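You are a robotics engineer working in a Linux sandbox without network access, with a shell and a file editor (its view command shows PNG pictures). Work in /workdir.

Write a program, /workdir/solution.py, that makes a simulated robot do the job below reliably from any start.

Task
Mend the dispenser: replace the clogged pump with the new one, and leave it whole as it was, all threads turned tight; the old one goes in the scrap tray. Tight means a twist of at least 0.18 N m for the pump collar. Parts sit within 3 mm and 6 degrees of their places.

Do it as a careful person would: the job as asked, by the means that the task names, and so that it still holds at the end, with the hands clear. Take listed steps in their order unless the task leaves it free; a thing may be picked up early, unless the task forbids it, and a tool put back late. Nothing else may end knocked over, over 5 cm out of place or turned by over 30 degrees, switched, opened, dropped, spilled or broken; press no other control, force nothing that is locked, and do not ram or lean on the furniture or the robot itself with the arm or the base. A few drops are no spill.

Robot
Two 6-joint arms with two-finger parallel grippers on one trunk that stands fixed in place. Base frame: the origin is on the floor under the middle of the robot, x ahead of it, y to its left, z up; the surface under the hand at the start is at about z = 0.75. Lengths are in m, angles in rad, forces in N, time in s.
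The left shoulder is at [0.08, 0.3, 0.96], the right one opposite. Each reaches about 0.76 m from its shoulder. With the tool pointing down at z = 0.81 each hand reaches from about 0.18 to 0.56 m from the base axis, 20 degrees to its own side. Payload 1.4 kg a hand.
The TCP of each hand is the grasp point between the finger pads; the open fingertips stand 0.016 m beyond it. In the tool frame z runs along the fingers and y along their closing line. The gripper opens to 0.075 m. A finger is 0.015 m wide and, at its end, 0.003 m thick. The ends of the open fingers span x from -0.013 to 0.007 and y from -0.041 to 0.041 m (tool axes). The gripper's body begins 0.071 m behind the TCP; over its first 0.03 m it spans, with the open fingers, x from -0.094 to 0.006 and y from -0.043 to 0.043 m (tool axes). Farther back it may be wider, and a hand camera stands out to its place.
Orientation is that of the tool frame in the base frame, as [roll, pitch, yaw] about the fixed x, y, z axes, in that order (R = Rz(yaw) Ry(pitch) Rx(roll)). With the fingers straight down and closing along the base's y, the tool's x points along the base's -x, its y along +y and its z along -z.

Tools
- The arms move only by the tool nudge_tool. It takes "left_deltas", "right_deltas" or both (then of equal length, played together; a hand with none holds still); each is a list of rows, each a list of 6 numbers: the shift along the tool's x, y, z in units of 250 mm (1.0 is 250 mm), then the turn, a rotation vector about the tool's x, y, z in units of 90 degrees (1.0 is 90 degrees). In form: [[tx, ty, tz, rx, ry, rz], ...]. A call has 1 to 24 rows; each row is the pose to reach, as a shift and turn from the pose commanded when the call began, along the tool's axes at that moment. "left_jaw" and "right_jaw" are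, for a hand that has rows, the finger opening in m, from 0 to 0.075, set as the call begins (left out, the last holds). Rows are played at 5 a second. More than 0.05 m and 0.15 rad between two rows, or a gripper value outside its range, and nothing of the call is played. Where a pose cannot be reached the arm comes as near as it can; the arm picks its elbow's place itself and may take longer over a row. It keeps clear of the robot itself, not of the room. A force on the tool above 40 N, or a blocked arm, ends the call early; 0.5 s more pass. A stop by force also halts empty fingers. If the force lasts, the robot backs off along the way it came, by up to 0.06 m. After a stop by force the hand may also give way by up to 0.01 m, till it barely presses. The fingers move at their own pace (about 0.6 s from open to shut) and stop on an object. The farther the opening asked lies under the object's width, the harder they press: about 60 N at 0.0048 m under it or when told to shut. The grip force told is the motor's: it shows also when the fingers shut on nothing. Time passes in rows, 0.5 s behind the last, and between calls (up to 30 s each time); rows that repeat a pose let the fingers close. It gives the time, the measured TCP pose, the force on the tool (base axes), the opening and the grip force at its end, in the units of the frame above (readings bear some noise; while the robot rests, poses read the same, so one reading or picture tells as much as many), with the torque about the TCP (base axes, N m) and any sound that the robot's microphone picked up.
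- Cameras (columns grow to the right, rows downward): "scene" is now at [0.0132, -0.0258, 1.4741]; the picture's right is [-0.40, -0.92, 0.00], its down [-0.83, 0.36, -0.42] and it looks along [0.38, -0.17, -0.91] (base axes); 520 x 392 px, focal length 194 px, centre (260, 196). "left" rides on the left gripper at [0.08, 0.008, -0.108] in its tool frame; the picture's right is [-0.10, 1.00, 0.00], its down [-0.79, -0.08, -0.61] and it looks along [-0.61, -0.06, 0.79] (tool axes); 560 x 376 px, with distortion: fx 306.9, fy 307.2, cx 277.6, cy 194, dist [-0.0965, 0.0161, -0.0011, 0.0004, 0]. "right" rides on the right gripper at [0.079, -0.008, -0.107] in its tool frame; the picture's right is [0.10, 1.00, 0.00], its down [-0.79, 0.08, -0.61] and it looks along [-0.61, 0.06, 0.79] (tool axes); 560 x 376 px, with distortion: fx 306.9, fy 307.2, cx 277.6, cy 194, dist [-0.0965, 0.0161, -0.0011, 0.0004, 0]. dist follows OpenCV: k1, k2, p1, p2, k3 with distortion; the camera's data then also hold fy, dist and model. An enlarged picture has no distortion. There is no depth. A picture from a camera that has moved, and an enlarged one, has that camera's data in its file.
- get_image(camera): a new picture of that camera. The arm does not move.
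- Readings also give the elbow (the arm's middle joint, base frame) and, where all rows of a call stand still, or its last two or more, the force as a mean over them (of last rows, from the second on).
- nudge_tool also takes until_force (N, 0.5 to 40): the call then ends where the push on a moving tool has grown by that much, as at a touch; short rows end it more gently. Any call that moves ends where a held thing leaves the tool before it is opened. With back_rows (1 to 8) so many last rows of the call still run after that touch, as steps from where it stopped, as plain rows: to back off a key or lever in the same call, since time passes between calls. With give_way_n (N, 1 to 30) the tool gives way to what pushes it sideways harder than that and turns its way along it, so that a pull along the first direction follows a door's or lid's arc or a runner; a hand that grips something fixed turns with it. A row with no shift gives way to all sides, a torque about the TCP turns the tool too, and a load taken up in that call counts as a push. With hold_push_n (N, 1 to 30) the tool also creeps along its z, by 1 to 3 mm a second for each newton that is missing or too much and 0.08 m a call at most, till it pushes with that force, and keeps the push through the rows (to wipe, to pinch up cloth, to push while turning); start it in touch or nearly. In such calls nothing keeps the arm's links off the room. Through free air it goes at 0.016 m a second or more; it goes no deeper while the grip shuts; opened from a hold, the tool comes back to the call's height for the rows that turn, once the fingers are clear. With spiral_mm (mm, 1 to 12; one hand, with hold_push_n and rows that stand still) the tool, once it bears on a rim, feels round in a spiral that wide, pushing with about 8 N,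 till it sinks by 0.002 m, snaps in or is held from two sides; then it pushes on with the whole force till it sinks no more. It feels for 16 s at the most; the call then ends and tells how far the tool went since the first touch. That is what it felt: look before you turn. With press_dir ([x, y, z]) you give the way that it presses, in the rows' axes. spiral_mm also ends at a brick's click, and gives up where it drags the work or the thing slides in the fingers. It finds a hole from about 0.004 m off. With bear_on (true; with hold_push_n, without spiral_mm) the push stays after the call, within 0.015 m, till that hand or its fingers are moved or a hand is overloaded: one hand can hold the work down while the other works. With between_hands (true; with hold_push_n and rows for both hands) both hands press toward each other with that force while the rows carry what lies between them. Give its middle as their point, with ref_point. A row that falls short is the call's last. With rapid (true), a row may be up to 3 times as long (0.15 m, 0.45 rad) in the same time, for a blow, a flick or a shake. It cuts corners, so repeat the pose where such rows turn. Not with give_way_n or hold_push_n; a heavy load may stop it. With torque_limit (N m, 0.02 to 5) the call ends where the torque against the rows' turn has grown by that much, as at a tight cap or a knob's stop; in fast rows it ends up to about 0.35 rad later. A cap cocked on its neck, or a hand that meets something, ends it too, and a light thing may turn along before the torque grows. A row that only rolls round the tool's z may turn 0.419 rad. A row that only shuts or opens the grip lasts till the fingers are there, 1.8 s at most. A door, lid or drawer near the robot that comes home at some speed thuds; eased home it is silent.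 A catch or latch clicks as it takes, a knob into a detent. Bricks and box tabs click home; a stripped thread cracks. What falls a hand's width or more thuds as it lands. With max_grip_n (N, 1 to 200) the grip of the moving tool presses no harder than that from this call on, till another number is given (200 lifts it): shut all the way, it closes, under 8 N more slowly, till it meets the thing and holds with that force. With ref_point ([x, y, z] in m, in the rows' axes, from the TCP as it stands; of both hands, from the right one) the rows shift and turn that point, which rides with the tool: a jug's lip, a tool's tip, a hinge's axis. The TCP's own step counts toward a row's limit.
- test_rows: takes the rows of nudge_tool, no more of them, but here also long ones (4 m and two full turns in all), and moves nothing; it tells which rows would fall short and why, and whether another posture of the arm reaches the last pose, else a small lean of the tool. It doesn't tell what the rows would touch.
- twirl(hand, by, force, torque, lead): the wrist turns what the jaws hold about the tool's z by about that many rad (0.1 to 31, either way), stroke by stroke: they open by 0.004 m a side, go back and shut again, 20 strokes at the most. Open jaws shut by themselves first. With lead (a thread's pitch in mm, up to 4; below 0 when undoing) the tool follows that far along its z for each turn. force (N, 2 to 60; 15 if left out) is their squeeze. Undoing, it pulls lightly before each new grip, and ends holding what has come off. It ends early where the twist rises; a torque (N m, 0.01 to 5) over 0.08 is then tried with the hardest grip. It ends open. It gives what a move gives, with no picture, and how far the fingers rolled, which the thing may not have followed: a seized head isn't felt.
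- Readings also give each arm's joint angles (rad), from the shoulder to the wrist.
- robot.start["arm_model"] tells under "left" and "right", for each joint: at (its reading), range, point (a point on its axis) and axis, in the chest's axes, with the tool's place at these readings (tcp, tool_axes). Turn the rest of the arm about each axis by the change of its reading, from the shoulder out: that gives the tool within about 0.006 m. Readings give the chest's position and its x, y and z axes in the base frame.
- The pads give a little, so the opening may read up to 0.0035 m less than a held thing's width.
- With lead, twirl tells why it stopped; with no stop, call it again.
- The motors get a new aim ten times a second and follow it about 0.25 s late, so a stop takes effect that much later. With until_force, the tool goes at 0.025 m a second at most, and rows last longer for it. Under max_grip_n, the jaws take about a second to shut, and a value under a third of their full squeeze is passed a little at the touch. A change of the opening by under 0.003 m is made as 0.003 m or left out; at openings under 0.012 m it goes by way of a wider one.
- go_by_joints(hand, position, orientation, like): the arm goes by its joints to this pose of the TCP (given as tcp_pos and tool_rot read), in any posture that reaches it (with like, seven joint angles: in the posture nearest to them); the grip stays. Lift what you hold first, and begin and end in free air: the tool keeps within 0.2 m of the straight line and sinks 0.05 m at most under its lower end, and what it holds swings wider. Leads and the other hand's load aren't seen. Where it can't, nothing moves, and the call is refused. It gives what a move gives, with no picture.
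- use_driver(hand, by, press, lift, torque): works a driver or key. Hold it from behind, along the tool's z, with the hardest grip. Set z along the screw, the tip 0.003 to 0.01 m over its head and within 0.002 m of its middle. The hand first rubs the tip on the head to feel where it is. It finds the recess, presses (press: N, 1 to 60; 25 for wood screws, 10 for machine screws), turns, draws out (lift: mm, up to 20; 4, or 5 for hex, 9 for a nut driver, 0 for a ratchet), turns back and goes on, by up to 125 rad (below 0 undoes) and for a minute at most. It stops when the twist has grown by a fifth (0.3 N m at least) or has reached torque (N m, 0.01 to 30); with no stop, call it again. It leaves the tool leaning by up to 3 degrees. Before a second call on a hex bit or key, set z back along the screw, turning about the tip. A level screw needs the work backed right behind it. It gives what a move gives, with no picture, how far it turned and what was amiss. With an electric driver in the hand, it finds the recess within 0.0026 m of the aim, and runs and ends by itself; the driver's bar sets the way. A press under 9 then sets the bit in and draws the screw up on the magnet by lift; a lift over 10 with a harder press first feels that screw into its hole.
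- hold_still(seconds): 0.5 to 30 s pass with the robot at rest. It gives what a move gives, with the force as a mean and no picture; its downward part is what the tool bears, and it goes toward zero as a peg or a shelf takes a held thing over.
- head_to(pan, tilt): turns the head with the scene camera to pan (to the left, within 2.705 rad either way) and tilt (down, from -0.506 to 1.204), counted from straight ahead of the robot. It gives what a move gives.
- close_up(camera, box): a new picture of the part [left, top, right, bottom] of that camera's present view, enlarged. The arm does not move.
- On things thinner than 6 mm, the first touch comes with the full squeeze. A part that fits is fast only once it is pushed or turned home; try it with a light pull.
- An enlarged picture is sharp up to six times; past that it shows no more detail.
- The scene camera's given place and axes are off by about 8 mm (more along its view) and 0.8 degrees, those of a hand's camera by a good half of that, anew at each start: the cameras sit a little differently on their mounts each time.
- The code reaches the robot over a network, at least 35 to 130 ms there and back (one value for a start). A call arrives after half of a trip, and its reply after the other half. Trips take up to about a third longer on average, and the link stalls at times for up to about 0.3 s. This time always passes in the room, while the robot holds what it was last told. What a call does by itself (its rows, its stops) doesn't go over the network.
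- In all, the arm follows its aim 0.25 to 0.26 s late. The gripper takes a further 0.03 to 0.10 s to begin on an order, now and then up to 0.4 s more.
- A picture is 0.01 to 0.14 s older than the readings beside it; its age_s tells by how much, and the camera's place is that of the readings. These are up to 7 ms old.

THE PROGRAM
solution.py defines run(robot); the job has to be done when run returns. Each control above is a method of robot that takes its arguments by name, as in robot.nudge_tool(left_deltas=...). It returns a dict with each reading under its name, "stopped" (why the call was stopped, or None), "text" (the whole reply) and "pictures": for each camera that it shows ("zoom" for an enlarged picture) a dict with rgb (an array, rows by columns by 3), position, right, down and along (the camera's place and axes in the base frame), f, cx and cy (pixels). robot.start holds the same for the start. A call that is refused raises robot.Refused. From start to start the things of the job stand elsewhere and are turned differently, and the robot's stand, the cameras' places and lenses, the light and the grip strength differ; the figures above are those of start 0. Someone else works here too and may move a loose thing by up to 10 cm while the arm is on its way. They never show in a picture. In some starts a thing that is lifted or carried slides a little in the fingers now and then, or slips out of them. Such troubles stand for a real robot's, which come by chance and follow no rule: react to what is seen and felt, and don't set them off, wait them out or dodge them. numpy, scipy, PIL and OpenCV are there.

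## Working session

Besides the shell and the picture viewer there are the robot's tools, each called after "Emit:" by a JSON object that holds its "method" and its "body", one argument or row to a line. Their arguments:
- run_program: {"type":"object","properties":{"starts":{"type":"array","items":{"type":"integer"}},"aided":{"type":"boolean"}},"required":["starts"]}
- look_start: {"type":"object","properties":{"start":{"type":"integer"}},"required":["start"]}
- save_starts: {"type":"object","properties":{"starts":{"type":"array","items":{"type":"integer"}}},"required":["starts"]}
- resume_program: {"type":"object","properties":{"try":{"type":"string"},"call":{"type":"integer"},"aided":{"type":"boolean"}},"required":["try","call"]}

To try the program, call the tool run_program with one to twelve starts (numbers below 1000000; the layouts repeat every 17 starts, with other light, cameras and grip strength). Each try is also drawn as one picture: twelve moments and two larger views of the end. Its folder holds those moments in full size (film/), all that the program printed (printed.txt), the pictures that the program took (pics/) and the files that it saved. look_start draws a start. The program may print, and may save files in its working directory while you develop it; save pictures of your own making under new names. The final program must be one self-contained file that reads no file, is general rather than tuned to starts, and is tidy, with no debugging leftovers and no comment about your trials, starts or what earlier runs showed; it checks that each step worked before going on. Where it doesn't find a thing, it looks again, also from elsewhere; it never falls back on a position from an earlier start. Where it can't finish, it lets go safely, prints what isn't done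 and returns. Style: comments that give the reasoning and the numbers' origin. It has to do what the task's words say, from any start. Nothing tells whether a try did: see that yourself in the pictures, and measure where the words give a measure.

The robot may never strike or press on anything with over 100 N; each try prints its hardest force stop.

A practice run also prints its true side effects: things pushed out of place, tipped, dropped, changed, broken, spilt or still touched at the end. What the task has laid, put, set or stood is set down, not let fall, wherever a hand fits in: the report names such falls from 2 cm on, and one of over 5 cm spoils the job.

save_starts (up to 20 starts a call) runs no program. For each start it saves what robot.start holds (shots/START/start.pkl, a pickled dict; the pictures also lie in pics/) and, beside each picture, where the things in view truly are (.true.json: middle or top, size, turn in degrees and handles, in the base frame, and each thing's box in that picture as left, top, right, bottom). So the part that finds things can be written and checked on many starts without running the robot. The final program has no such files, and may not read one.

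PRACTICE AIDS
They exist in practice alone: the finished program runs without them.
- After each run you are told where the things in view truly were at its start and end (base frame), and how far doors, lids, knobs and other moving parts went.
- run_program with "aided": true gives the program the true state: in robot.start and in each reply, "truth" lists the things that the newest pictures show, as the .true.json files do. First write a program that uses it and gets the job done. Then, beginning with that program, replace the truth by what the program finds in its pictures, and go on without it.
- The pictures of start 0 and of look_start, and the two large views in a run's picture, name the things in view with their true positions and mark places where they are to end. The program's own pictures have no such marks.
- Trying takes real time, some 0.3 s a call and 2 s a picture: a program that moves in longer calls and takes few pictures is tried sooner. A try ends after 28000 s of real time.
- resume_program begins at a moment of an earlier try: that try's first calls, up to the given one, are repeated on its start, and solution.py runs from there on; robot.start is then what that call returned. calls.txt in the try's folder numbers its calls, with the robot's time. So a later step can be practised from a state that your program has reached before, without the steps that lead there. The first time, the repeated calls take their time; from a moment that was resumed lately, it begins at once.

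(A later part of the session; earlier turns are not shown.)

```bash
cd /workdir && cat src/30_vision.py src/40_world.py
```

```text
# ------------------------------------------------------------------ vision
# Things are found by laying their outlines on the edges in a picture.

def soft(x):
    return 1 / (1 + np.exp(-np.clip(x, -30, 30)))


def likeness(colour, rgb):
    """0 to 1. Ratios of channels are used as they hold in light and in shadow."""
    r, g, b = np.moveaxis(rgb + 4.0, -1, 0)
    rg, gb = np.log(r / g), np.log(g / b)
    if colour == "teal":
        return soft((-rg - 0.12) / 0.06) * soft((0.42 - gb) / 0.06)
    if colour == "green":
        return soft((-rg - 0.15) / 0.06) * soft((gb - 0.4) / 0.06)
    if colour == "red":
        return soft((rg - 0.75) / 0.08) * soft((0.55 - gb) / 0.08)
    if colour == "wood":
        return soft((rg - 0.1) / 0.04) * soft((0.8 - rg) / 0.05) * soft((gb - 0.65) / 0.08)
    return soft((85 - r) / 10) * soft((0.6 - gb) / 0.1)  # black


class View:
    """A picture without distortion, and the camera frame that was told with it."""

    def __init__(self, picture):
        rgb = np.ascontiguousarray(picture["rgb"])
        self.f = picture["f"]
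        self.centre = np.array([picture["cx"], picture["cy"]]) - 0.5  # told from the pixel's corner
        self.size = np.array(rgb.shape[1::-1])
        if "dist" in picture:
            matrix = lambda fy: np.array([[self.f, 0, self.centre[0]], [0, fy, self.centre[1]], [0, 0, 1]])
            maps = cv2.initUndistortRectifyMap(matrix(picture["fy"]), np.array(picture["dist"], float), None,
                                               matrix(self.f), rgb.shape[1::-1], cv2.CV_32FC1)
            rgb = cv2.remap(rgb, *maps, cv2.INTER_CUBIC, borderMode=cv2.BORDER_REPLICATE)
        self.rgb = rgb
        self.smooth = cv2.GaussianBlur(rgb.astype(np.float32), (0, 0), 0.7)
        self.told = frame(square_up(np.c_[picture["right"], picture["down"], picture["along"]]), picture["position"])
        self.half = cv2.GaussianBlur(cv2.resize(rgb, None, fx=0.5, fy=0.5, interpolation=cv2.INTER_AREA)
                                     .astype(np.float32), (0, 0), 0.6)
        self.slopes = [cv2.Sobel(self.half, -1, *d) / 8 / (self.half.mean(2, keepdims=True) + 25)
                       for d in ((1, 0), (0, 1))]
        self.maps = {}

    def pixels(self, points):
        return self.centre + self.f * points[..., :2] / np.maximum(points[..., 2:], 1e-3)

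    def holds(self, pixels, margin=2):
        return ((pixels >= margin) & (pixels < self.size - 1 - margin)).all(-1)

    def colours(self, pixels):
        pixels = pixels.astype(np.float32)
        return cv2.remap(self.smooth, pixels[..., 0], pixels[..., 1], cv2.INTER_LINEAR,
                         borderMode=cv2.BORDER_REPLICATE)

    def edge_map(self, colour, way):
        """At half size: how well an edge with its outward normal at way * 22.5 degrees suits each pixel."""
        way = way if colour else way % 8
        if (colour, way) not in self.maps:
            (gx, gy), (c, s, _) = self.slopes, toward(way * np.pi / 8)
            edge = np.maximum(norm(c * gx + s * gy) - 1.2 * norm(c * gy - s * gx), 0)
            edge = edge / (edge + 0.05)
            if colour:
                if colour not in self.maps:
                    self.maps[colour] = likeness(colour, self.half).astype(np.float32)
                beside = lambda k: cv2.warpAffine(self.maps[colour], np.float32([[1, 0, -k * c], [0, 1, -k * s]]),
                                                  edge.shape[::-1], borderMode=cv2.BORDER_REPLICATE)
                edge = 1.5 * edge * (0.15 + 0.85 * beside(-1.5)) * (1 - 0.7 * beside(1.5))
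            edge = cv2.GaussianBlur(cv2.dilate(edge.astype(np.float32), np.ones((2, 2), np.uint8)), (0, 0), 0.7)
            self.maps[colour, way] = edge - 0.6 * cv2.blur(edge, (13, 13))  # clutter counts for less
        return self.maps[colour, way]


def outline(view, solid, T, gap):
    """Points of a solid's outline and creases, `gap` pixels apart: (points, normals, is crease)."""
    corners = apply(T, solid.points)
    found = [(np.zeros((0, 3)), np.zeros((0, 2)), np.zeros(0, bool))]
    if corners[:, 2].min() > 0.01:
        pixels = view.pixels(corners)
        hull = cv2.convexHull(pixels.astype(np.float32), returnPoints=False)[:, 0]
        for loop in [hull] + solid.loops:
            i, j = loop, np.roll(loop, -1)
            side = pixels[j] - pixels[i]
            length = norm(side) * (loop is hull or ~(np.isin(i, hull) & np.isin(j, hull)))
            run = np.r_[0, np.cumsum(length)]
            at = np.arange(gap / 2, run[-1], max(gap, run[-1] / 400))
            k = np.searchsorted(run, at, side="right") - 1
            t = (at - run[k]) / length[k]
            t = (t * corners[i[k], 2] / (t * corners[i[k], 2] + (1 - t) * corners[j[k], 2]))[:, None]
            normals = side[k, ::-1] * [1, -1] / length[k, None]
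            normals *= np.sign((normals * (pixels[i[k]] - pixels[loop].mean(0))).sum(1))[:, None]
            found.append((solid.points[i[k]] * (1 - t) + solid.points[j[k]] * t, normals,
                          np.full(len(k), loop is not hull)))
    return [np.concatenate(column) for column in zip(*found)]


class Marks:
    """The outline points that can be seen of all things, with the frames (camera axes) as given.

    bodies: {name: solids}; screens: (solid, frame) pairs that only hide."""

    def __init__(self, view, bodies, frames, screens, gap=5, border=2):
        self.view, rows = view, []
        for name, solids in bodies.items():
            for solid in solids:
                if solid.weight:
                    points, normals, crease = outline(view, solid, frames[name], gap)
                    seen = view.holds(view.pixels(apply(frames[name], points)), border)
                    rows += [(name, solid, *row) for row in zip(points[seen], normals[seen], crease[seen])]
        column = lambda k, *shape: np.array([row[k] for row in rows]).reshape(len(rows), *shape)
        self.owner, self.solid, self.crease = column(0), column(1), column(4).astype(bool)
        self.points, self.normals = column(2, 3), column(3, 2)
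        placed, seen = self.placed(frames), np.ones(len(rows), bool)
        hiders = [(solid, frames[name]) for name in bodies for solid in bodies[name] if not solid.clear]
        # An outline must not hide itself, and the hands' shapes are known only to 2 mm.
        for k, (solid, T) in enumerate(hiders + screens):
            margin = -2 * MM if k >= len(hiders) else 0.3 * MM
            seen[seen] = ~solid.hides(inv(T)[:3, 3], apply(inv(T), placed[seen]), margin)
        for key in ("owner", "solid", "crease", "points", "normals"):
            setattr(self, key, getattr(self, key)[seen])
        self.weight = np.array([solid.weight for solid in self.solid])
        self.colour = np.array([None if c else s.colour for s, c in zip(self.solid, self.crease)], object)

    def placed(self, frames):
        placed = np.zeros_like(self.points)
        for name in np.unique(self.owner):
            placed[self.owner == name] = apply(frames[name], self.points[self.owner == name])
        return placed

    def pixels(self, frames):
        return self.view.pixels(self.placed(frames))

    def edges(self, frames, reach):
        """The likeliest edge along each normal: its pixel, and its strength from 0 to 1."""
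        start, normals = self.pixels(frames), self.normals[:, None]
        steps = np.arange(-reach - 4.0, reach + 5)
        line = start[:, None] + steps[:, None] * normals
        rgb = np.mean([self.view.colours(line + k * normals[..., ::-1] * [-1, 1]) for k in (-1.5, 0, 1.5)], 0)
        slope = norm(rgb[:, 4:-2] - rgb[:, 2:-4])
        score = slope / (slope + 0.1 * (rgb[:, 3:-3].mean(2) + 25))
        for colour in set(self.colour) - {None}:
            like = likeness(colour, rgb[self.colour == colour])
            score[self.colour == colour] *= (0.05 + 0.95 * like[:, :-6]) * (1 - 0.6 * like[:, 6:])
        peak = np.pad((slope[:, 1:-1] >= slope[:, :-2]) & (slope[:, 1:-1] > slope[:, 2:]), ((0, 0), (1, 1)))
        score, steps = score * peak * self.view.holds(line[:, 3:-3]), steps[3:-3]
        k = np.clip((score * np.exp(-0.5 * (steps / reach) ** 2)).argmax(1), 1, len(steps) - 2)
        before, at, after = (slope[np.arange(len(k)), k + d] for d in (-1, 0, 1))
        offset = steps[k] + np.clip(0.5 * (before - after) / np.minimum(before - 2 * at + after, -1e-6), -1, 1)
        return start + offset[:, None] * self.normals, score[np.arange(len(k)), k]


def slopes(function, x):
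    """A function's value and its Jacobian."""
    value = function(x)
    return value, np.stack([(function(x + 1e-4 * e) - value) / 1e-4 for e in np.eye(len(x))], -1)


class Fit:
    """Lays bodies on a picture's edges.

    scene(z) gives the bodies' frames and the screens, in camera axes; z is
    scaled so that what was known before the picture is 0 +- 1."""

    def __init__(self, view, bodies, scene, z, reaches=(6, 4, 3, 2)):
        self.z, self.covariance, self.score = z, np.eye(len(z)), -np.inf
        self.share, self.count = dict.fromkeys(bodies, 0.0), dict.fromkeys(bodies, 0)
        for reach in reaches:
            frames, screens = scene(z)
            marks = Marks(view, bodies, frames, screens)
            if len(marks.points) < 8:
                return
            edges, strength = marks.edges(frames, reach)
            miss, J = slopes(lambda z: ((marks.pixels(scene(z)[0]) - edges) * marks.normals).sum(1), z)
            step = np.zeros(len(z))
            # Ever tighter robust weights let stray edges drop out. Neighbouring
            # points err together, so each counts as good to about two pixels.
            for width in np.maximum(reach / np.array([1, 2, 3, 3, 3]), 0.7):
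                weight = strength ** 2 * marks.weight / (1 + ((miss + J @ step) / width) ** 2) ** 2 / (1 + width) ** 2
                information = J.T @ (J * weight[:, None]) + np.eye(len(z))
                step = -np.linalg.solve(information, J.T @ (weight * miss) + z)
            z = z + step
        good = (np.abs(miss + J @ step) < 1.3) & (strength > 0.25)
        self.z, self.covariance, self.marks, self.good = z, np.linalg.inv(information), marks, good
        self.score = (good * strength * marks.weight).sum() - 0.5 * z @ z
        for name in np.unique(marks.owner):
            mine = marks.owner == name
            self.share[name], self.count[name] = np.average(good[mine], weights=marks.weight[mine]), mine.sum()


def guesses(view, bodies, scene, z, keep=3):
    """Starts for a Fit: the outlines slid, scaled and turned as far as z's doubt allows."""
    frames, screens = scene(z)
    marks = Marks(view, bodies, frames, screens, gap=6, border=-30)
    if len(marks.points) < 8:
        return []
    start, J = slopes(lambda z: marks.pixels(scene(z)[0]), z)
    middle = start.mean(0)
    arms = start - middle
    reach = int(np.clip(1.6 * norm(J.mean(0)).max(), 2, 90))  # 3.2 sigma, in half-size pixels
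    size = np.sqrt((arms ** 2).sum(1).mean())
    ranges = []
    for field in (arms, arms[:, ::-1] * [-1, 1]):  # growing, turning; steps move the outline by 3 pixels
        sigma = norm(np.einsum("ni,nik->k", field, J)) / (arms ** 2).sum()
        n = min(int(2.5 * sigma * size / 3 + 0.5), 3)
        ranges.append(np.arange(-n, n + 1) * max(3 / size, 2.5 * sigma / 3.5))
    pad, padded, maps = 3 * reach + 40, {}, []
    for colour, normal in zip(marks.colour, marks.normals):
        key = colour, int(round(bearing(normal) / (np.pi / 8))) % 16
        if key not in padded:
            padded[key] = np.pad(view.edge_map(*key), pad)
        maps.append(padded[key])
    peaks = []
    for grow in ranges[0]:
        for turn in ranges[1]:
            moved = start + grow * arms + turn * arms[:, ::-1] * [-1, 1]
            votes = np.zeros((2 * reach + 1, 2 * reach + 1), np.float32)
            for edge, weight, (i, j) in zip(maps, marks.weight, np.round(moved / 2 + 0.25).astype(int) + pad):
                patch = edge[max(j - reach, 0):j + reach + 1, max(i - reach, 0):i + reach + 1]
                if patch.shape == votes.shape:
                    votes += weight * patch
            for _ in range(2):
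                j, i = np.unravel_index(votes.argmax(), votes.shape)
                peaks.append((votes[j, i], moved + 2 * np.array([i - reach, j - reach])))
                votes[max(j - 3, 0):j + 4, max(i - 3, 0):i + 4] = -np.inf
    goals, starts = [], []
    for _, goal in sorted(peaks, key=lambda peak: -peak[0]):
        if len(goals) < keep and all(norm(goal - other).mean() > 6 for other in goals):
            goals.append(goal)
            guess, weight = z, 2 / len(goal)
            for _ in range(2):
                miss, J = slopes(lambda z: (marks.pixels(scene(z)[0]) - goal).ravel(), guess)
                guess = guess - np.linalg.solve(weight * J.T @ J + np.eye(len(z)), weight * J.T @ miss + guess)
            starts.append(guess)
    return starts


def best_fit(view, bodies, scene, n):
    zero = np.zeros(n)
    fits = [Fit(view, bodies, scene, z) for z in [zero] + guesses(view, bodies, scene, zero)]
    return max(fits, key=lambda fit: fit.score)


# ------------------------------------------------------------------- world

def doubt(xy, z, tilt, yaw):
    """Standard deviations of a frame, from mm and degrees."""
    return np.array([xy * MM, xy * MM, z * MM, tilt * DEG, tilt * DEG, yaw * DEG])


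class World:
    """A Kalman filter over where the hands, cameras and things truly are.

    The hands lie up to 20 mm and 7 degrees from their readings. That error is
    kept as joint offsets, sag under the arm's weight, an offset of the tool and
    a small rest that holds only near the present posture. Each thing hangs on
    a parent (the room, a hand or another thing). Every picture improves all."""

    ARM_DOUBT = np.r_[np.array([0.8, 2.5, 2.5, 3, 1.5, 2.2]) * DEG, np.array([0.15, 0.15, 0.5, 1]) * DEG,
                      doubt(2.5, 5, 0.7, 0.7)]
    REST_DOUBT = doubt(1.5, 1.5, 0.45, 0.45)

    def __init__(self, start):
        chest = np.array(start["chest position"])
        self.chains = {h: Chain(start["arm_model"][h], chest) for h in HANDS}
        self.x, self.P, self.slots = np.zeros(0), np.zeros((0, 0)), {}
        self.things, self.mounts, self.readings, self.read, self.q, self.levers = {}, {}, start, {}, {}, {}
        self.reset("scene", np.r_[8 * MM, 8 * MM, 15 * MM, [0.8 * DEG] * 3])  # as the task gives it
        self.scene_told = View(start["pictures"]["scene"]).told
        for hand in HANDS:
            self.reset(hand, self.ARM_DOUBT)
            self.reset(hand + " rest", self.REST_DOUBT)
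        self.note(start)
        self.told_mounts = {h: inv(self.read[h]) @ View(start["pictures"][h]).told for h in HANDS}

    def reset(self, slot, sigma):
        if slot not in self.slots:
            self.slots[slot] = len(self.x) + np.arange(len(sigma))
            self.x, self.P = np.pad(self.x, (0, len(sigma))), np.pad(self.P, (0, len(sigma)))
        k = self.slots[slot]
        self.x[k], self.P[k], self.P[:, k] = 0, 0, 0
        self.P[k, k] = sigma ** 2

    def loosen(self, slot, sigma):
        k = self.slots[slot]
        self.P[k, k] += sigma ** 2

    def note(self, reply):
        """Takes in new readings. The rest of a hand's error fades as its joints move on."""
        if "left_tcp_pos" not in reply:
            return
        self.readings = reply
        for hand in HANDS:
            q = np.array(reply[hand + "_joint angles"])[Chain.JOINTS]
            travel = norm(q - self.q.get(hand, q))
            if travel > 0.004:  # more than the readings' noise
                keep, k = np.exp(-travel / 1.5 - 0.02), self.slots[hand + " rest"]
                self.x[k] *= keep
                self.P[k] *= keep
                self.P[:, k] *= keep
                self.loosen(hand + " rest", self.REST_DOUBT * np.sqrt(1 - keep ** 2))
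            self.q[hand], self.levers[hand] = q, self.lever(hand, q)
            roll, pitch, yaw = reply[hand + "_tool_rot"]
            R = rotation([0, 0, yaw]) @ rotation([0, pitch, 0]) @ rotation([roll, 0, 0])
            self.read[hand] = frame(R, reply[hand + "_tcp_pos"])

    def lever(self, hand, q):
        """How the arm's error terms shift and turn the tool (base axes) in a posture."""
        T, points, J = self.chains[hand].forward(q)
        # Rough link masses (kg), their middles and the joint that carries each.
        links = ((1.4, points[1:3].mean(0), 1), (1.0, points[2:4].mean(0), 2), (0.7, points[4], 3),
                 (0.8, apply(T, [-0.035, 0, -0.1]), 5))
        load = [sum(9.8 * mass * np.cross(middle - points[j], -UP) @ J[3:, j] for mass, middle, k in links if k >= j)
                for j in range(1, 5)]
        return np.hstack([J, J[:, 1:5] * load, np.kron(np.eye(2), T[:3, :3])])

    def width(self, hand):
        return self.readings[hand + "_width"]

    def pose(self, name, x=None):
        """The true frame of a hand or a thing."""
        x = self.x if x is None else x
        if name is None:
            return np.eye(4)
        if name in HANDS:
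            error = self.levers[name] @ x[self.slots[name]] + x[self.slots[name + " rest"]]
            T = self.read[name]
            return frame(rotation(error[3:]) @ T[:3, :3], T[:3, 3] + error[:3])
        parent, T = self.things[name]
        return self.pose(parent, x) @ T @ twist(x[self.slots[name]])

    def place(self, name):
        return self.pose(name)[:3, 3]

    def between(self, parent, name):
        return inv(self.pose(parent)) @ self.pose(name)

    def camera(self, name, x=None):
        x = self.x if x is None else x
        if name == "scene":
            return self.scene_told @ twist(x[self.slots["scene"]])
        return self.pose(name, x) @ self.mounts[name]

    def as_read(self, hand, goal):
        """What the readings will say when the hand truly is at the goal."""
        q, _ = self.chains[hand].solve(goal, self.q[hand])
        for _ in range(2):
            keep = np.exp(-norm(q - self.q[hand]) / 1.5)
            error = self.lever(hand, q) @ self.x[self.slots[hand]] + keep * self.x[self.slots[hand + " rest"]]
            read = frame(rotation(-error[3:]) @ goal[:3, :3], goal[:3, 3] - error[:3])
            q, _ = self.chains[hand].solve(read, q)
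        return read

    def put(self, name, parent, T, sigma):
        """Hangs a thing on a parent, at T in the parent's frame."""
        self.things[name] = parent, T
        self.reset(name, sigma)

    def rehang(self, name, parent, sigma):
        """Hangs a thing on another parent where it is; sigma: how far it may have moved in that."""
        T, k = self.between(parent, name), self.slots[name]
        A = np.eye(len(self.x))
        A[k] = slopes(lambda x: untwist(inv(self.pose(parent, x) @ T) @ self.pose(name, x)), self.x)[1]
        self.things[name], self.x[k], self.P = (parent, T), 0, A @ self.P @ A.T
        self.loosen(name, sigma)

    def observe(self, function, sigma):
        """Takes in that function(state) is zero, give or take sigma."""
        miss, J = slopes(function, self.x)
        gain = self.P @ J.T @ np.linalg.inv(J @ self.P @ J.T + np.diag(np.square(sigma)))
        self.x, self.P = self.x - gain @ miss, self.P - gain @ J @ self.P

    def parent(self, name):
        return self.things[name][0]

    def family(self, name):
        """A thing and all that sits on it."""
        return [name] + [n for child in self.things if self.parent(child) == name for n in self.family(child)]

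    def finger_frames(self, hand, T):
        return {side: T @ shift(y=side * self.width(hand) / 2) for side in FINGERS}

    def fit_mount(self, hand, view):
        """Where a hand's camera sits, from the fingers that it sees. Returns the share of their outline found."""
        mount = self.told_mounts[hand]
        sigma = doubt(5, 6, 0.45, 0.45)  # as the task gives it

        def scene(z):
            T = inv(mount @ twist(sigma * z))
            return self.finger_frames(hand, T), [(PALM[0], T)]

        fit = best_fit(view, FINGERS, scene, 6)
        self.mounts[hand] = mount @ twist(sigma * fit.z)
        return min(fit.share.values())

    def match(self, camera, view, names):
        """Fits the named things to a picture; everything else only hides them.

        Returns the fit, and how its z changes the state."""
        if camera == "scene":
            self.scene_told = view.told
        else:
            self.read[camera] = view.told @ inv(self.told_mounts[camera])
        others = [n for n in self.things if n not in names]
        eye = inv(self.camera(camera))
        fixed = [(solid, eye @ self.pose(n)) for n in others for solid in SHAPES[n] if not solid.clear]
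        for hand in HANDS:
            T = eye @ self.pose(hand)
            fixed += [(solid, T) for solid in (PALM[:1] if hand == camera else PALM)]
            fixed += [(solid, F) for side, F in self.finger_frames(hand, T).items() for solid in FINGERS[side]]

        def frames(x):
            eye = inv(self.camera(camera, x))
            return {name: eye @ self.pose(name, x) for name in names}

        # Only those few directions of the state matter that move the things in this picture.
        values, vectors = np.linalg.eigh(self.P)
        root = vectors * np.sqrt(np.maximum(values, 0))
        now = frames(self.x)
        moves = lambda x: np.concatenate([untwist(inv(now[n]) @ T) * np.repeat([1, 0.05], 3)
                                          for n, T in frames(x).items()])
        _, sizes, ways = np.linalg.svd(slopes(moves, self.x)[1] @ root, full_matrices=False)
        basis = root @ ways[sizes > min(0.03 * MM, sizes[0] / 2)].T
        scene = lambda z: (frames(self.x + basis @ z), fixed)
        return best_fit(view, {n: SHAPES[n] for n in names}, scene, basis.shape[1]), basis

    def accept(self, fit, basis):
        self.x = self.x + basis @ fit.z
        self.P = self.P - basis @ (np.eye(len(fit.z)) - fit.covariance) @ basis.T
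```

```bash
cd /workdir && cat src/50_rig.py dev/ex.py
```

```text
# --------------------------------------------------------------------- rig

class Rig:
    """The robot, moved and looked through in true coordinates."""

    STIFFNESS = np.array([75, 75, 75, 10, 10, 10.0])  # N m / rad: the joints' torque over their lag

    def __init__(self, robot):
        self.robot, self.world = robot, World(robot.start)
        self.full = {camera: View(picture) for camera, picture in robot.start["pictures"].items()}
        self.aim = dict(self.world.read)  # the commanded poses, from which rows count

    def call(self, name, **arguments):
        reply = getattr(self.robot, name)(**arguments)
        self.world.note(reply)
        return reply

    def wrench(self, hand):
        return np.r_[self.world.readings[hand + "_contact_force"], self.world.readings[hand + "_moment"]]

    def aim_for(self, hand, read, force):
        """The command under which the soft joints rest at a pose while a force acts on the tool."""
        chain = self.world.chains[hand]
        q, _ = chain.solve(read, self.world.q[hand])
        T, _, J = chain.forward(q)
        return read @ inv(T) @ chain.forward(q - J[:3].T @ force / self.STIFFNESS)[0]

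    def command(self, hand, aim, pace=0.03, jaw=None, **options):
        """Leads the commanded pose straight to `aim`, `pace` metres a row. True unless it was stopped."""
        if jaw is not None:
            options[hand + "_jaw"] = float(jaw)
        while True:
            way = untwist(inv(self.aim[hand]) @ aim)
            n = int(max(norm(way[:3]) / pace, norm(way[3:]) / min(0.14, 8 * pace))) + 1
            steps = np.outer(np.arange(1, min(n, 24) + 1) / n, way)
            options[hand + "_deltas"] = (steps / np.repeat([0.25, np.pi / 2], 3)).tolist()
            stopped = self.call("nudge_tool", **options)["stopped"]
            self.aim[hand] = self.world.read[hand] if stopped else self.aim[hand] @ twist(steps[-1])
            if n <= 24 or stopped:
                return not stopped

    def move(self, hand, goal, load=None, **options):
        """Straight to a true frame. load: the force on the tool there; if left out, it stays as it is."""
        read, now, aim = self.world.as_read(hand, goal), self.world.read[hand], self.aim[hand]
        if load is None:
            aim = frame(read[:3, :3] @ now[:3, :3].T @ aim[:3, :3], aim[:3, 3] + read[:3, 3] - now[:3, 3])
        else:
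            aim = self.aim_for(hand, read, load)
        return self.command(hand, aim, **options)

    def settle(self, hand, goal, within=MM, **options):
        """The soft joints stop short, so the rest of the way is asked for again."""
        for _ in range(4):
            now = self.world.pose(hand)
            miss = (goal - now)[:3, 3] * [1, 1, 0.5]  # friction holds the height twice as loosely
            if norm(miss) < within and norm(untwist(inv(now) @ goal)[3:]) < 15 * within:
                return True
            if not self.move(hand, goal, **options):
                break
        return False

    def jaws(self, hand, opening, force=None):
        options = {} if force is None else {"max_grip_n": force}
        self.command(hand, self.aim[hand], jaw=opening, **options)
        return self.world.width(hand)

    def picture(self, camera, names, margin=0.012):
        """A picture, enlarged to the named things and `margin` metres around them."""
        full, eye = self.full[camera], inv(self.world.camera(camera))
        points = np.concatenate([apply(eye @ self.world.pose(n), s.points) for n in names for s in SHAPES[n]])
        pixels, pad = full.pixels(points), full.f * margin / max(points[:, 2].min(), 0.05)
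        low, high = np.clip([pixels.min(0) - pad, pixels.max(0) + pad], 0, full.size)
        size = full.size * np.clip(((high - low) / full.size).max(), 1 / 5, 1)
        if size[0] > 0.85 * full.size[0]:
            return View(self.call("get_image", camera=camera)["pictures"][camera])
        corner = np.clip((low + high - size) / 2, 0, full.size - size)
        box = [int(v) for v in np.r_[corner, corner + size]]
        return View(self.call("close_up", camera=camera, box=box)["pictures"]["zoom"])
def look(g,cam,names,around=None,margin=0.012):
    v=g.picture(cam,around or names,margin); fit,basis=g.world.match(cam,v,names)
    if fit.score>10: g.world.accept(fit,basis)
    return fit
def on_table(w,n):
    w.observe(lambda x:(lambda T:np.r_[T[2,3]-TABLE_Z,T[2,:2]])(w.pose(n,x)),[.2*MM,.1*DEG,.1*DEG])
def gripped(w,h,n):
    w.rehang(n,h,doubt(1,.5,1,1)); w.loosen(h+' rest',doubt(1,.5,.3,.3))
    def f(x):
        T=inv(w.pose(h,x))@w.pose(n,x); a=T[:3,2]; p=T[:3,3]-a*(a@T[:3,3])
        return np.r_[p[1],a[1]]
    w.observe(f,[.5*MM,1*DEG])
def run(robot):
    g=Rig(robot); w=g.world; T={t['name']:t for t in robot.start['truth']}; Z=0*UP
    _mv=g.move
    def mv(h,goal,**k):
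        r=_mv(h,goal,**k)
        if not r or norm(g.wrench(h)[:3])>15: raise Trouble('force')
        return r
    g.move=mv
    for h in HANDS: Log.say('mount',w.fit_mount(h,g.full[h]))
    for n in('bottle','spares','scrap'): w.put(n,None,truth_pose(T[TN[n]]),doubt(2,.3,.1,2))
    for n in('old pump','collar','head','cover'): w.put(n,'bottle',shift(z=SEAT[n]),doubt(.01,.01,.01,.01))
    w.put('new pump','spares',shift(z=.008),doubt(1,.5,1,1))
    for h,sg in(('left',1),('right',-1)):
        p=w.place(h); g.move(h,tool([p[0],p[1],.96],0,5*DEG)); g.move(h,tool([.30,.3*sg,.96],0,20*DEG))
    B=w.place('bottle'); nat=bearing(B-[.06,-.3,0]); H=lambda:nat+wrap(yaw_of(w.pose('bottle'))-nat,np.pi/2)
    hold=lambda back,z=.076:tool(w.place('bottle')+z*UP-back*toward(H()),H(),78*DEG)
    fam=lambda:w.family('bottle')
    def grab():
        g.move('right',hold(.14,.12)); look(g,'right',fam(),margin=.04); look(g,'right',fam())
        g.move('right',hold(.075,.085)); look(g,'right',fam()); g.settle('right',hold(.065)); look(g,'right',fam())
        g.move('right',hold(.023),pace=.015); g.settle('right',hold(.023))
        g.jaws('right',0,40); gripped(w,'right','bottle'); look(g,'right',fam()); tell(g,'bottle')
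    grab()
    carry=lambda h,n,goal:goal@inv(w.between(h,n))
    g.move('right',carry('right','bottle',shift(z=.02)@w.pose('bottle')),load=-4.5*UP,pace=.01); look(g,'right',fam()); tell(g,'bottle')
    spot=np.array([.345,.07]); turn=35*DEG-H(); yaw=yaw_of(w.pose('bottle'))+turn; nat=35*DEG
    goal=carry('right','bottle',standing(spot,yaw,.77)); g.move('right',goal,pace=.015); g.settle('right',goal,.002); look(g,'right',fam()); tell(g,'bottle')
    goal=carry('right','bottle',standing(spot,yaw)); g.move('right',goal,pace=.005); g.move('right',goal,load=6*UP,pace=.01)
    w.rehang('bottle',None,doubt(1,3,2,1)); on_table(w,'bottle'); w.loosen('right rest',doubt(2,2,1,1)); look(g,'right',fam()); tell(g,'bottle')
    HL=bearing(spot-[.06,.3])+20*DEG; at=lambda n,z,lean,back=0:tool(apply(w.pose(n),[0,0,z])-back*toward(HL),HL,lean*DEG)
    def pull(n):
        T0=w.pose('left')
        for F in range(3,22,3):
            g.move('left',shift(z=.002)@T0,load=-F*UP,pace=.005); g.call('get_image',camera='left'); tell(g,n)
            if w.place('left')[2]>T0[2,3]+.008: break
    def park(n,xy,jaw):
        HP=bearing(np.array(xy)-[.06,.3]); yaw=yaw_of(w.pose(n))+HP-HL; z=w.place(n)[2]
        g.move('left',carry('left',n,standing(xy,yaw,z-.03)),load=Z); g.move('left',carry('left',n,standing(xy,yaw,.765))); look(g,'left',[n])
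        g.move('left',carry('left',n,standing(xy,yaw,.747)),pace=.004); look(g,'left',[n]); tell(g,n)
        g.jaws('left',jaw); w.rehang(n,None,doubt(1,3,2,1)); on_table(w,n); look(g,'left',[n]); tell(g,n)
        g.move('left',shift(z=.05)@w.pose('left'),load=Z); look(g,'left',[n]); p=w.place('left'); g.move('left',shift(z=.965-p[2])@w.pose('left'))
    # cover
    Log.say('COVER')
    g.move('left',at('cover',.125,12,.06)); look(g,'left',fam(),margin=.04); look(g,'left',fam())
    g.move('left',at('cover',.11,12)); look(g,'left',fam()); g.settle('left',at('cover',.105,12))
    g.move('left',at('cover',.072,12),pace=.015,jaw=.066); look(g,'left',fam()); g.settle('left',at('cover',.072,12))
    g.jaws('left',0,15); gripped(w,'left','cover'); look(g,'left',fam()); pull('cover')
    g.move('left',carry('left','cover',w.pose('bottle')@shift(z=.12)),load=Z,pace=.01);g.move('left',carry('left','cover',w.pose('bottle')@shift(z=.178)),pace=.015)
    look(g,'left',['cover']); look(g,'left',fam()); look(g,'right',fam()); tell(g,'bottle','cover')
    park('cover',[.27,.19],.07)
    # head
    Log.say('HEAD')
    HL=HL+wrap(yaw_of(w.pose('head'))+np.pi/2-HL,np.pi); Log.say('HL',HL/DEG)
    g.move('left',at('head',.065,12,.02),jaw=.04); look(g,'left',fam()); look(g,'left',fam(),['head','collar'])
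    g.move('left',at('head',.045,12)); g.settle('left',at('head',.045,12)); look(g,'left',fam(),['head','collar'])
    g.move('left',at('head',.02,12),pace=.01); look(g,'left',fam(),['head','collar']); g.settle('left',at('head',.02,12))
    g.jaws('left',0,25); gripped(w,'left','head'); look(g,'left',fam()+['head'],['head','collar']); pull('head')
    g.move('left',carry('left','head',w.pose('bottle')@shift(z=.19)),load=Z,pace=.015); look(g,'left',['head']); look(g,'left',fam(),['collar']); tell(g,'bottle','head')
    park('head',[.275,.315],.04)
    # collar
    Log.say('COLLAR')
    N=bearing(spot-[.06,.3]); HL=-25*DEG
    def j6(): J=w.chains['left'].forward(w.q['left'])[2]; return (J.T@g.wrench('left'))[5]
    g.move('left',at('collar',.10,0,.02),jaw=.05); look(g,'left',fam()); g.settle('left',at('collar',.07,0)); look(g,'left',fam(),['collar'],.03)
    g.move('left',at('collar',.02,0),pace=.01); look(g,'left',fam(),['collar'],.03); g.settle('left',at('collar',.02,0)); look(g,'right',fam(),['collar'],.03)
    for k in range(18):
        g.jaws('left',0,30); z0=w.place('left')[2]
        if k==0:
            for i in range(8):
                g.command('left',g.aim['left']@spin(-1.5*DEG)); r=g.call('hold_still',seconds=.5)
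                Log.say('   j6 %.3f lag %.2f'%(j6(),untwist(inv(w.read['left'])@g.aim['left'])[5]/DEG))
        HL=65*DEG; g.move('left',at('collar',.021,0),pace=.02)
        g.move('left',w.pose('left'),load=-3*UP)
        g.call('close_up',camera='right',box=[170,170,390,318]); tell(g,'collar')
        if w.place('left')[2]>z0+.006: break
        g.move('left',at('collar',.021,0),load=Z); g.jaws('left',.048); HL=-25*DEG; g.move('left',at('collar',.021,0),pace=.02); g.settle('left',at('collar',.021,0),.0015)
    if not .03<g.world.width('left')<.042: raise Trouble('lost')
    w.put('collar','left',inv(at('collar',.02,0))@w.pose('collar'),doubt(2,3,2,1)); look(g,'left',['collar'])
    g.move('left',carry('left','collar',w.pose('bottle')@shift(z=.168)),load=Z,pace=.01) if 0 else g.move('left',shift(z=.055)@at('bottle',.127,0),load=Z,pace=.01)
    look(g,'left',['collar']); look(g,'left',fam()); g.call('close_up',camera='right',box=[170,170,390,318]); tell(g,'collar','old pump')
    park('collar',[.275,.385],.05)
    g.move('left',tool([.28,.28,.96],0,15*DEG))
    # old pump
    Log.say('OLD')
    g.move('right',w.pose('right'),load=Z); g.jaws('right',.075); w.loosen('right rest',doubt(2,2,1,1)); g.move('right',hold(.08,.085),load=Z); look(g,'right',fam()); 
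    side=lambda back,z=.118:tool(apply(w.pose('old pump'),[0,0,z])-back*toward(H()),H(),88*DEG)
    g.move('right',side(.06),jaw=.03); look(g,'right',fam()); g.settle('right',side(.04)); look(g,'right',fam()); g.call('close_up',camera='right',box=[200,60,360,167])
    g.move('right',side(0),pace=.01); g.settle('right',side(0)); look(g,'right',fam()); g.jaws('right',0,15); gripped(w,'right','old pump')
    for k in range(4):
        g.move('right',carry('right','old pump',w.pose('bottle')@shift(z=.021+.03*(k+1))),pace=.01); g.call('get_image',camera='right'); tell(g,'old pump','bottle')
    g.call('close_up',camera='left',box=[0,60,300,260])
    S=w.pose('scrap'); natS=bearing(S[:3,3]-[.06,-.3,0]); HS=natS+wrap(yaw_of(S)-natS,np.pi)
    lay=lambda z:tool(S[:3,3]+z*UP+.05*toward(HS),HS,-2*DEG)
    g.move('right',shift(-.02,-.15,0)@w.pose('right')); g.move('right',lay(.14)); look(g,'right',['scrap'],margin=.04); S=w.pose('scrap'); g.move('right',lay(.05)); look(g,'right',['scrap']); S=w.pose('scrap'); g.settle('right',lay(.035))
    g.move('right',lay(.02),pace=.004); g.call('get_image',camera='right'); tell(g,'old pump'); g.jaws('right',.03); w.rehang('old pump',None,doubt(3,3,3,3)); g.move('right',lay(.14),load=Z); g.call('get_image',camera='right'); tell(g,'old pump')
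    g.move('right',hold(.14,.12),jaw=.075); look(g,'right',fam(),margin=.04); g.move('right',hold(.09,.10)); look(g,'right',fam())
    # new pump
    Log.say('NEW')
    HL=bearing(w.place('new pump')-[.06,.3,0]); sp=['spares','new pump']
    g.move('left',at('new pump',.18,30,.05),jaw=.03); look(g,'left',sp,margin=.03); look(g,'left',sp)
    g.move('left',at('new pump',.16,30,.015)); look(g,'left',sp); g.call('close_up',camera='left',box=[190,60,370,180])
    g.move('left',at('new pump',.124,30),pace=.01); g.settle('left',at('new pump',.124,30)); look(g,'left',sp); g.jaws('left',0,15); gripped(w,'left','new pump')
    g.move('left',shift(z=.05)@w.pose('left'),pace=.01); g.move('left',shift(z=.075)@w.pose('left'),pace=.01); look(g,'left',['new pump']); tell(g,'new pump')
    yaw=yaw_of(w.pose('new pump'))+N-HL; over=lambda n,z:carry('left',n,standing(w.place('bottle'),yaw,TABLE_Z+z))
    g.move('left',over('new pump',.135)); g.settle('left',over('new pump',.13)); look(g,'left',['new pump','bottle']); g.call('get_image',camera='right'); g.settle('left',over('new pump',.13)); tell(g,'new pump','bottle')
    g.move('left',over('new pump',.06),pace=.01); look(g,'right',['new pump','bottle']); g.settle('left',over('new pump',.06)); tell(g,'new pump')
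    g.move('left',over('new pump',.035),pace=.004);  g.call('get_image',camera='right'); tell(g,'new pump');g.move('left',over('new pump',.018),pace=.004); g.call('get_image',camera='right'); tell(g,'new pump')
    g.jaws('left',.03); w.put('new pump','bottle',shift(z=.021),doubt(.5,.5,.5,1)); g.move('left',shift(z=.06)@w.pose('left'),load=Z); look(g,'left',fam()); tell(g,'new pump','bottle')
    g.move('left',tool([.28,.28,.96],0,10*DEG),jaw=.05)
    grab(); g.move('right',w.pose('right'),load=6*UP,pace=.01); w.rehang('bottle',None,doubt(1,3,2,1)); on_table(w,'bottle'); w.loosen('right rest',doubt(2,2,1,1)); look(g,'right',fam())
    # collar on
    Log.say('COLLAR ON')
    def fetch(n,z,lean,jaw,F):
        g.move('left',at(n,z+.08,lean,.02),jaw=jaw); look(g,'left',[n],margin=.03); g.settle('left',at(n,z+.035,lean)); look(g,'left',[n])
        g.move('left',at(n,z,lean),pace=.01); look(g,'left',[n]); g.settle('left',at(n,z,lean)); g.jaws('left',0,F); gripped(w,'left',n); look(g,'left',[n]); tell(g,n)
        g.move('left',shift(z=.93-w.place(n)[2])@w.pose('left')); look(g,'left',[n]); tell(g,n)
    HL=0; fetch('collar',.02,0,.05,20); yaw=yaw_of(w.pose('collar'))+65*DEG-HL
    g.move('left',over('collar',.175)); look(g,'left',fam()+['collar'],['collar','bottle']); g.settle('left',over('collar',.165)); look(g,'left',fam()+['collar'],['collar','bottle']); tell(g,'collar','bottle')
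    g.move('left',over('collar',.14),pace=.005); g.settle('left',over('collar',.135)); look(g,'right',fam()+['collar'],['collar'],.02); look(g,'left',fam()+['collar'],['collar'],.03); g.settle('left',over('collar',.128)); tell(g,'collar','bottle')
    g.move('left',over('collar',.115),pace=.004); g.move('left',over('collar',.113),load=4*UP,pace=.005); g.call('close_up',camera='right',box=[170,170,390,318]); tell(g,'collar')
    for k in range(18):
        for i in range(11):
            g.command('left',g.aim['left']@inv(g.aim['left'])@frame(p=w.read['left'][:3,3])@frame(rotation(-10*DEG*w.read['left'][:3,2]*-1))@frame(p=-w.read['left'][:3,3])@g.aim['left'],pace=.008)
            lag=untwist(inv(w.read['left'])@g.aim['left'])[5]/DEG; Log.say('   j6 %.3f lag %.2f'%(j6(),lag))
            if abs(lag)>2.5: break
        g.call('close_up',camera='right',box=[170,170,390,318]); tell(g,'collar','bottle')
        z=w.place('left')[2]; g.move('left',w.pose('left'),load=Z); g.jaws('left',.048)
        if abs(lag)>2.5: break
        HL=65*DEG; g.move('left',at('bottle',z-TABLE_Z,0),pace=.02); g.settle('left',at('bottle',z-TABLE_Z,0),.0015); g.jaws('left',0,30); g.move('left',w.pose('left'),load=3*UP)
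    w.put('collar','bottle',shift(z=.107),doubt(.2,1,.5,1)); g.move('left',shift(z=.07)@w.pose('left'),pace=.01); look(g,'left',fam())
```

```bash
cd /workdir && cat build.sh dev/dbg.py dev/wrap.py dev/L.py dev/show.py dev/lg.sh dev/map1.py mont.py; ls runs/014_start6 runs/014_start6/film; ls runs/014_start6/pics | head -20; cat shots/0/pics/000_scene.true.json | head -c 3000
```

```text
#!/bin/bash
# build.sh            -> final solution.py
# build.sh dev [exp]  -> with logging hooks (and an experiment instead of 90_run.py)
cd /workdir
if [ "$1" = dev ]; then
  cat src/[0-8]*.py dev/dbg.py ${2:-src/90_run.py} dev/wrap.py > solution.py
else cat src/[0-9]*.py > solution.py; fi
python3 -m py_compile solution.py && rm -rf __pycache__ && wc -l solution.py
import pickle,copy
np.set_printoptions(precision=2,suppress=True,linewidth=170)
TN={'bottle':'hand wash dispenser','cover':'dust cover','head':'pump head','collar':'pump collar','old pump':'clogged pump','new pump':'new pump','spares':'green spares tray','scrap':'scrap tray'}
def truth_pose(t): return standing(t['centre'],t['yaw']*DEG,t['foot_top_z'][0])
def drawfit(view,fit,text='',sc=1):
    im=cv2.resize(view.rgb,None,fx=sc,fy=sc,interpolation=cv2.INTER_CUBIC)
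    if hasattr(fit,'marks'):
        for u,g in zip(fit.where,fit.good): cv2.circle(im,tuple(int(round(v)) for v in (u+.5)*sc-.5),1,(0,255,0) if g else (255,0,255),-1)
    cv2.putText(im,text,(3,im.shape[0]-6),0,0.42,(255,255,0),1,cv2.LINE_AA)
    return im
def tile(ims,cols,out='/workdir/m.png'):
    h=max(i.shape[0] for i in ims);w=max(i.shape[1] for i in ims)
    W=np.zeros((h*((len(ims)+cols-1)//cols),w*cols,3),np.uint8)
    for k,i in enumerate(ims): W[h*(k//cols):h*(k//cols)+i.shape[0],w*(k%cols):w*(k%cols)+i.shape[1]]=i
    cv2.imwrite(out,W[...,::-1])
_Fit_init=Fit.__init__
def _fi(self,view,bodies,scene,z,*a,**k):
    _Fit_init(self,view,bodies,scene,z,*a,**k)
    if hasattr(self,'marks'): self.where=self.marks.pixels(scene(self.z)[0])
Fit.__init__=_fi
def shares(fit): return ' '.join('%s %.2f/%d'%(n,fit.share[n],fit.count[n]) for n in fit.share)
class Log:
    """dev only: logs every call, and world + picture at each match."""
    lines=[]; looks=[]; calls=[]; truth={}; n=0; pic=None; tag=''
    @classmethod
    def say(c,*a):
        c.lines.append(' '.join(str(x) for x in a)); open('log.txt','w').write('\n'.join(c.lines)+'\n')
    @classmethod
    def save(c): pickle.dump(c.looks,open('looks.pkl','wb')); pickle.dump(c.calls,open('calls.pkl','wb'))
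def extra(r): return ' | '.join(l for l in r['text'].split('\n') if l.strip() and not any(l.startswith(k) for k in('t:','left_','right_','chest','head pan','left joints','right joints','truth')))[:400]
if 'Rig' in globals():
    _call=Rig.call
    def _c(self,name,**kw):
        r=_call(self,name,**kw); Log.n+=1
        Log.calls.append((name,kw,{a:b for a,b in r.items() if a not in('pictures','arm_model')}))
        if r.get('truth'):
            for t in r['truth']: Log.truth[t['name']]=dict(t,n=Log.n)
        for k,p in (r.get('pictures') or {}).items():
            Log.pic=dict({a:b for a,b in p.items() if a!='rgb'},file='%03d_%s.png'%(Log.n,k))
        if name not in('get_image','close_up'):
            h=kw.get('hand') or ('left' if 'left_deltas' in kw else 'right')
            o={k:(np.round(v,3).tolist() if not isinstance(v,(str,bool)) else v) for k,v in kw.items() if 'deltas' not in k and k!='hand'}
            d=kw.get(h+'_deltas')
            if h+'_tcp_pos' in r:
                Log.say(' #%d t%.0f %s %s'%(Log.n,r['t'],name[:5],h[0]),'' if d is None else '%dx%s'%(len(d),np.round(np.array(d[-1])*[250,250,250,90,90,90],1).tolist()),o or '','p',np.round(self.world.place(h)*1e3,1).tolist(),'F',r[h+'_contact_force'],'Mz',r[h+'_moment'][2],'w %.1f g %.0f'%(r[h+'_width']*1e3,r[h+'_grip_force']),extra(r))
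        return r
    Rig.call=_c
    _match=World.match
    def _m(self,camera,view,names,*a,**k):
        st={k_:copy.deepcopy(v) for k_,v in self.__dict__.items() if k_ not in('chains','readings')}
        st['readings']={a_:b for a_,b in self.readings.items() if a_ not in('pictures','truth','arm_model','text')}
        if Log.pic: Log.looks.append(dict(n=Log.n,tag=Log.tag,camera=camera,names=list(names),pic=Log.pic,state=st,truth=dict(Log.truth)))
        fit,basis=_match(self,camera,view,names,*a,**k)
        if Log.pic: Log.say(' #%d look %s x%.1f z2 %.0f'%(Log.n,camera,view.f/307,fit.z@fit.z),shares(fit))
        return fit,basis
    World.match=_m
def tell(rig,*names):
    for n in names:
        t=Log.truth.get(TN[n]); s='    = %s'%n
        if n in rig.world.things:
            T=rig.world.pose(n); s+=' est %s yaw %.0f tilt %.1f'%(np.round(T[:3,3]*1e3,1).tolist(),yaw_of(T)/DEG,tilt_of(T)/DEG)
        if t: s+=' TRUE(#%d) %s z %s yaw %s tilt %s'%(t['n'],t['centre'],t['foot_top_z'],t['yaw'],t['tilt'])
        Log.say(s)
_run=run
def run(robot):
    try: _run(robot)
    except Exception:
        import traceback; Log.say(traceback.format_exc()); print(traceback.format_exc()[-600:])
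    finally: Log.save()
import sys,pickle,json,glob,time,copy
for f in sorted(glob.glob('/workdir/src/[1-8]*.py')): exec(compile(open(f).read(),f,'exec'))
exec(compile(open('/workdir/dev/dbg.py').read(),'dbg.py','exec'))
def load(run): return pickle.load(open(f'/workdir/runs/{run}/log.pkl','rb'))
def rundir(run): return sorted(glob.glob(f'/workdir/runs/{run}*'))[0]
_start=pickle.load(open('/workdir/shots/0/start.pkl','rb'))
def looks(run):
    d=rundir(run); L=pickle.load(open(d+'/looks.pkl','rb'))
    for e in L: e['dir']=d
    return {e['n']:e for e in L[::-1]}
def view_of(e): return View(dict(e['pic'],rgb=cv2.imread(e['dir']+'/pics/'+e['pic']['file'])[...,::-1]))
def world_of(e):
    w=World.__new__(World); w.__dict__.update(copy.deepcopy(e['state']))
    w.chains={h:Chain(_start['arm_model'][h],np.array(_start['chest position'])) for h in HANDS}
    return w
def calls(run): return pickle.load(open(rundir(run)+'/calls.pkl','rb'))
_files={}
def picfile(d,n):
    if d not in _files:
        C=pickle.load(open(d+'/calls.pkl','rb')); ns=[i+1 for i,c in enumerate(C) if c[0] in('get_image','close_up')]
        F=sorted((f for f in glob.glob(d+'/pics/*.png') if '/000_' not in f),key=lambda f:int(f.split('/')[-1].split('_')[0]))
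        if len(F)!=len(ns): print('pics',len(F),'calls',len(ns))
        _files[d]=dict(zip(ns,F))
    return _files[d][n]
def view_of(e): return View(dict(e['pic'],rgb=cv2.imread(picfile(e['dir'],e['n']))[...,::-1]))
from L import *
# show.py RUN COLS n n n... : re-fit those looks with the present code and draw
L=looks(sys.argv[1]); ims=[]
for a in sys.argv[3:]:
    raw=a.endswith('r'); n=int(a.rstrip('r'))
    if n not in L or raw:
        ims.append(cv2.imread(picfile(rundir(sys.argv[1]),n))[...,::-1].copy()); cv2.putText(ims[-1],str(n),(3,370),0,.42,(255,255,0),1,cv2.LINE_AA); continue
    e=L[n]; w=world_of(e); v=view_of(e); fit,basis=w.match(e['camera'],v,e['names'])
    ims.append(drawfit(v,fit,'%d z2 %.0f '%(n,fit.z@fit.z)+shares(fit)))
tile(ims,int(sys.argv[2]))
#!/bin/bash
# lg.sh RUN FROM TO [grep -v pattern]: compact log lines of calls FROM..TO
awk -v a=$2 -v b=$3 '{if(match($0,/^ #[0-9]+/)){n=substr($0,3,RLENGTH-2)+0}; if(n>=a&&n<=b)print}' /workdir/runs/$1*/log.txt | grep -Ev "${4:-zzzz}" | sed -e 's/, /,/g; s/\.0,/,/g; s/\.0\]/]/g; s/ nudge / /; s/^ *//' | cut -c1-330
from L import *
ims=[]
for s in range(17):
    st=pickle.load(open(f'../shots/{s}/start.pkl','rb')); v=View(st['pictures']['scene'])
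    X,Y=np.meshgrid(np.arange(.8,.15,-.0035),np.arange(.65,-.6,-.0035),indexing='ij')
    u=v.pixels(apply(inv(v.told),np.stack([X,Y,0*X+.75],-1))); im=v.colours(u); wood=likeness('wood',im)
    im=np.clip(im*1.2,0,255).astype(np.uint8); im[wood>.5]=im[wood>.5]*[1,1,0]+[0,0,0]; im[~v.holds(u)]=0
    px=lambda x,y:(int((.65-y)/.0035),int((.8-x)/.0035))
    for r in(.40,.47): cv2.circle(im,px(.06,.3),int(r/.0035),(0,255,255),1)
    cv2.line(im,px(.3,.65),px(.3,-.6),(255,255,255),1)
    cv2.putText(im,str(s),(3,14),0,.5,(255,255,0),1); ims.append(im)
tile(ims,4)
import sys
from PIL import Image, ImageDraw
def mont(files,out,cols=3,scale=1.0):
    ims=[Image.open(f).convert('RGB') for f in files]
    ims=[i.resize((int(i.width*scale),int(i.height*scale)),Image.LANCZOS) for i in ims]
    w=max(i.width for i in ims);h=max(i.height for i in ims)
    rows=(len(ims)+cols-1)//cols
    W=Image.new('RGB',(w*cols,h*rows))
    d=ImageDraw.Draw(W)
    for k,i in enumerate(ims):
        W.paste(i,(w*(k%cols),h*(k//cols)))
        d.text((w*(k%cols)+3,h*(k//cols)+3),'/'.join(files[k].split('/')[-3::2]),fill=(255,255,0))
    W.save(out)
if __name__=='__main__':
    mont(sys.argv[4:],sys.argv[1],int(sys.argv[2]),float(sys.argv[3]))
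runs/014_start6:
calls.pkl
calls.txt
film
film.png
log.txt
looks.pkl
pics
printed.txt
solution.py

runs/014_start6/film:
00_0s.png
01_22s.png
02_39s.png
03_61s.png
04_83s.png
05_100s.png
06_126s.png
07_150s.png
08_187s.png
09_232s.png
10_273s.png
11_329s.png
000_left.json
000_left.png
000_right.json
000_right.png
000_scene.json
000_scene.png
007_zoom.json
007_zoom.png
008_zoom.json
008_zoom.png
011_zoom.json
011_zoom.png
014_right.json
014_right.png
019_right.json
019_right.png
021_right.json
021_right.png
027_right.json
027_right.png
{"time_s": 0.0, "things": [{"name": "hand wash dispenser", "centre": [0.384, -0.127, 0.81], "size": [0.058, 0.058, 0.121], "yaw": -57.0, "tilt": 0, "foot_top_z": [0.75, 0.871], "box": [235, 169, 254, 192]}, {"name": "new pump", "centre": [0.422, 0.195, 0.826], "size": [0.027, 0.027, 0.136], "yaw": -82.0, "tilt": 0, "foot_top_z": [0.758, 0.894], "box": [149, 187, 161, 198]}, {"name": "pump head", "centre": [0.38, -0.129, 0.904], "size": [0.022, 0.03, 0.022], "yaw": -57.0, "tilt": 0, "foot_top_z": [0.893, 0.915], "box": [240, 160, 248, 168]}, {"name": "pump collar", "centre": [0.384, -0.127, 0.867], "size": [0.038, 0.038, 0.021], "yaw": -57.0, "tilt": 0, "foot_top_z": [0.857, 0.878], "box": [239, 165, 249, 175]}, {"name": "dust cover", "centre": [0.384, -0.127, 0.884], "size": [0.054, 0.054, 0.078], "yaw": -57.0, "tilt": 0, "foot_top_z": [0.845, 0.923], "box": [235, 155, 251, 179]}, {"name": "disp scrap", "top": [0.345, -0.354, 0.754], "size": [0.184, 0.114], "yaw": -127.0}, {"name": "scrap tray", "centre": [0.345, -0.354, 0.759], "size": [0.19, 0.12, 0.018], "yaw": -127.0, "tilt": 0, "foot_top_z": [0.75, 0.768], "box": [274, 156, 322, 189]}, {"name": "green spares tray", "centre": [0.422, 0.195, 0.793], "size": [0.11, 0.11, 0.086], "yaw": -82.0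, "tilt": 0, "foot_top_z": [0.75, 0.836], "box": [149, 186, 185, 221]}, {"name": "crumpled wet wipe", "centre": [0.594, -0.326, 0.762], "corners": [[0.651, -0.299, 0.753], [0.528, -0.287, 0.778], [0.536, -0.356, 0.76], [0.654, -0.367, 0.769]], "top_z": 0.778, "own_corners": [[0.528, -0.287, 0.778], [0.56, -0.363, 0.753], [0.63, -0.38, 0.77], [0.619, -0.283, 0.753]], "lies_open": 0.54, "box": [257, 120, 277, 144]}, {"name": "pack of wet wipes", "centre": [0.64, -0.442, 0.759], "corners": [[0.75, -0.507, 0.76], [0.75, -0.375, 0.76], [0.529, -0.375, 0.76], [0.529, -0.508, 0.76]], "top_z": 0.768, "box": [265, 106, 306, 132]}, {"name": "plastic basket", "centre": [0.673, -0.393, 0.788], "size": [0.264, 0.351, 0.077], "yaw": -90.0, "tilt": 0, "foot_top_z": [0.75, 0.827], "box": [242, 82, 315, 149]}, {"name": "folded wet wipe", "centre": [0.708, -0.32, 0.755], "corners": [[0.749, -0.287, 0.757], [0.674, -0.282, 0.753], [0.67, -0.357, 0.753], [0.744, -0.362, 0.756]], "top_z": 0.761, "own_corners": [[0.675, -0.282, 0.753], [0.674, -0.282, 0.753], [0.675, -0.283, 0.754], [0.676, -0.282, 0.754]], "lies_open": 0.27, "box": [249, 110, 267, 125]}, {"name": "leaflet", "centre": [0.634, -0.027, 0.883], "size": [0.42, 0.193, 0.265], "yaw": -85.0, "tilt": 0, "foot_top_z": [0.75, 1.015], "box": [120, 71, 256, 182]}]}
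```

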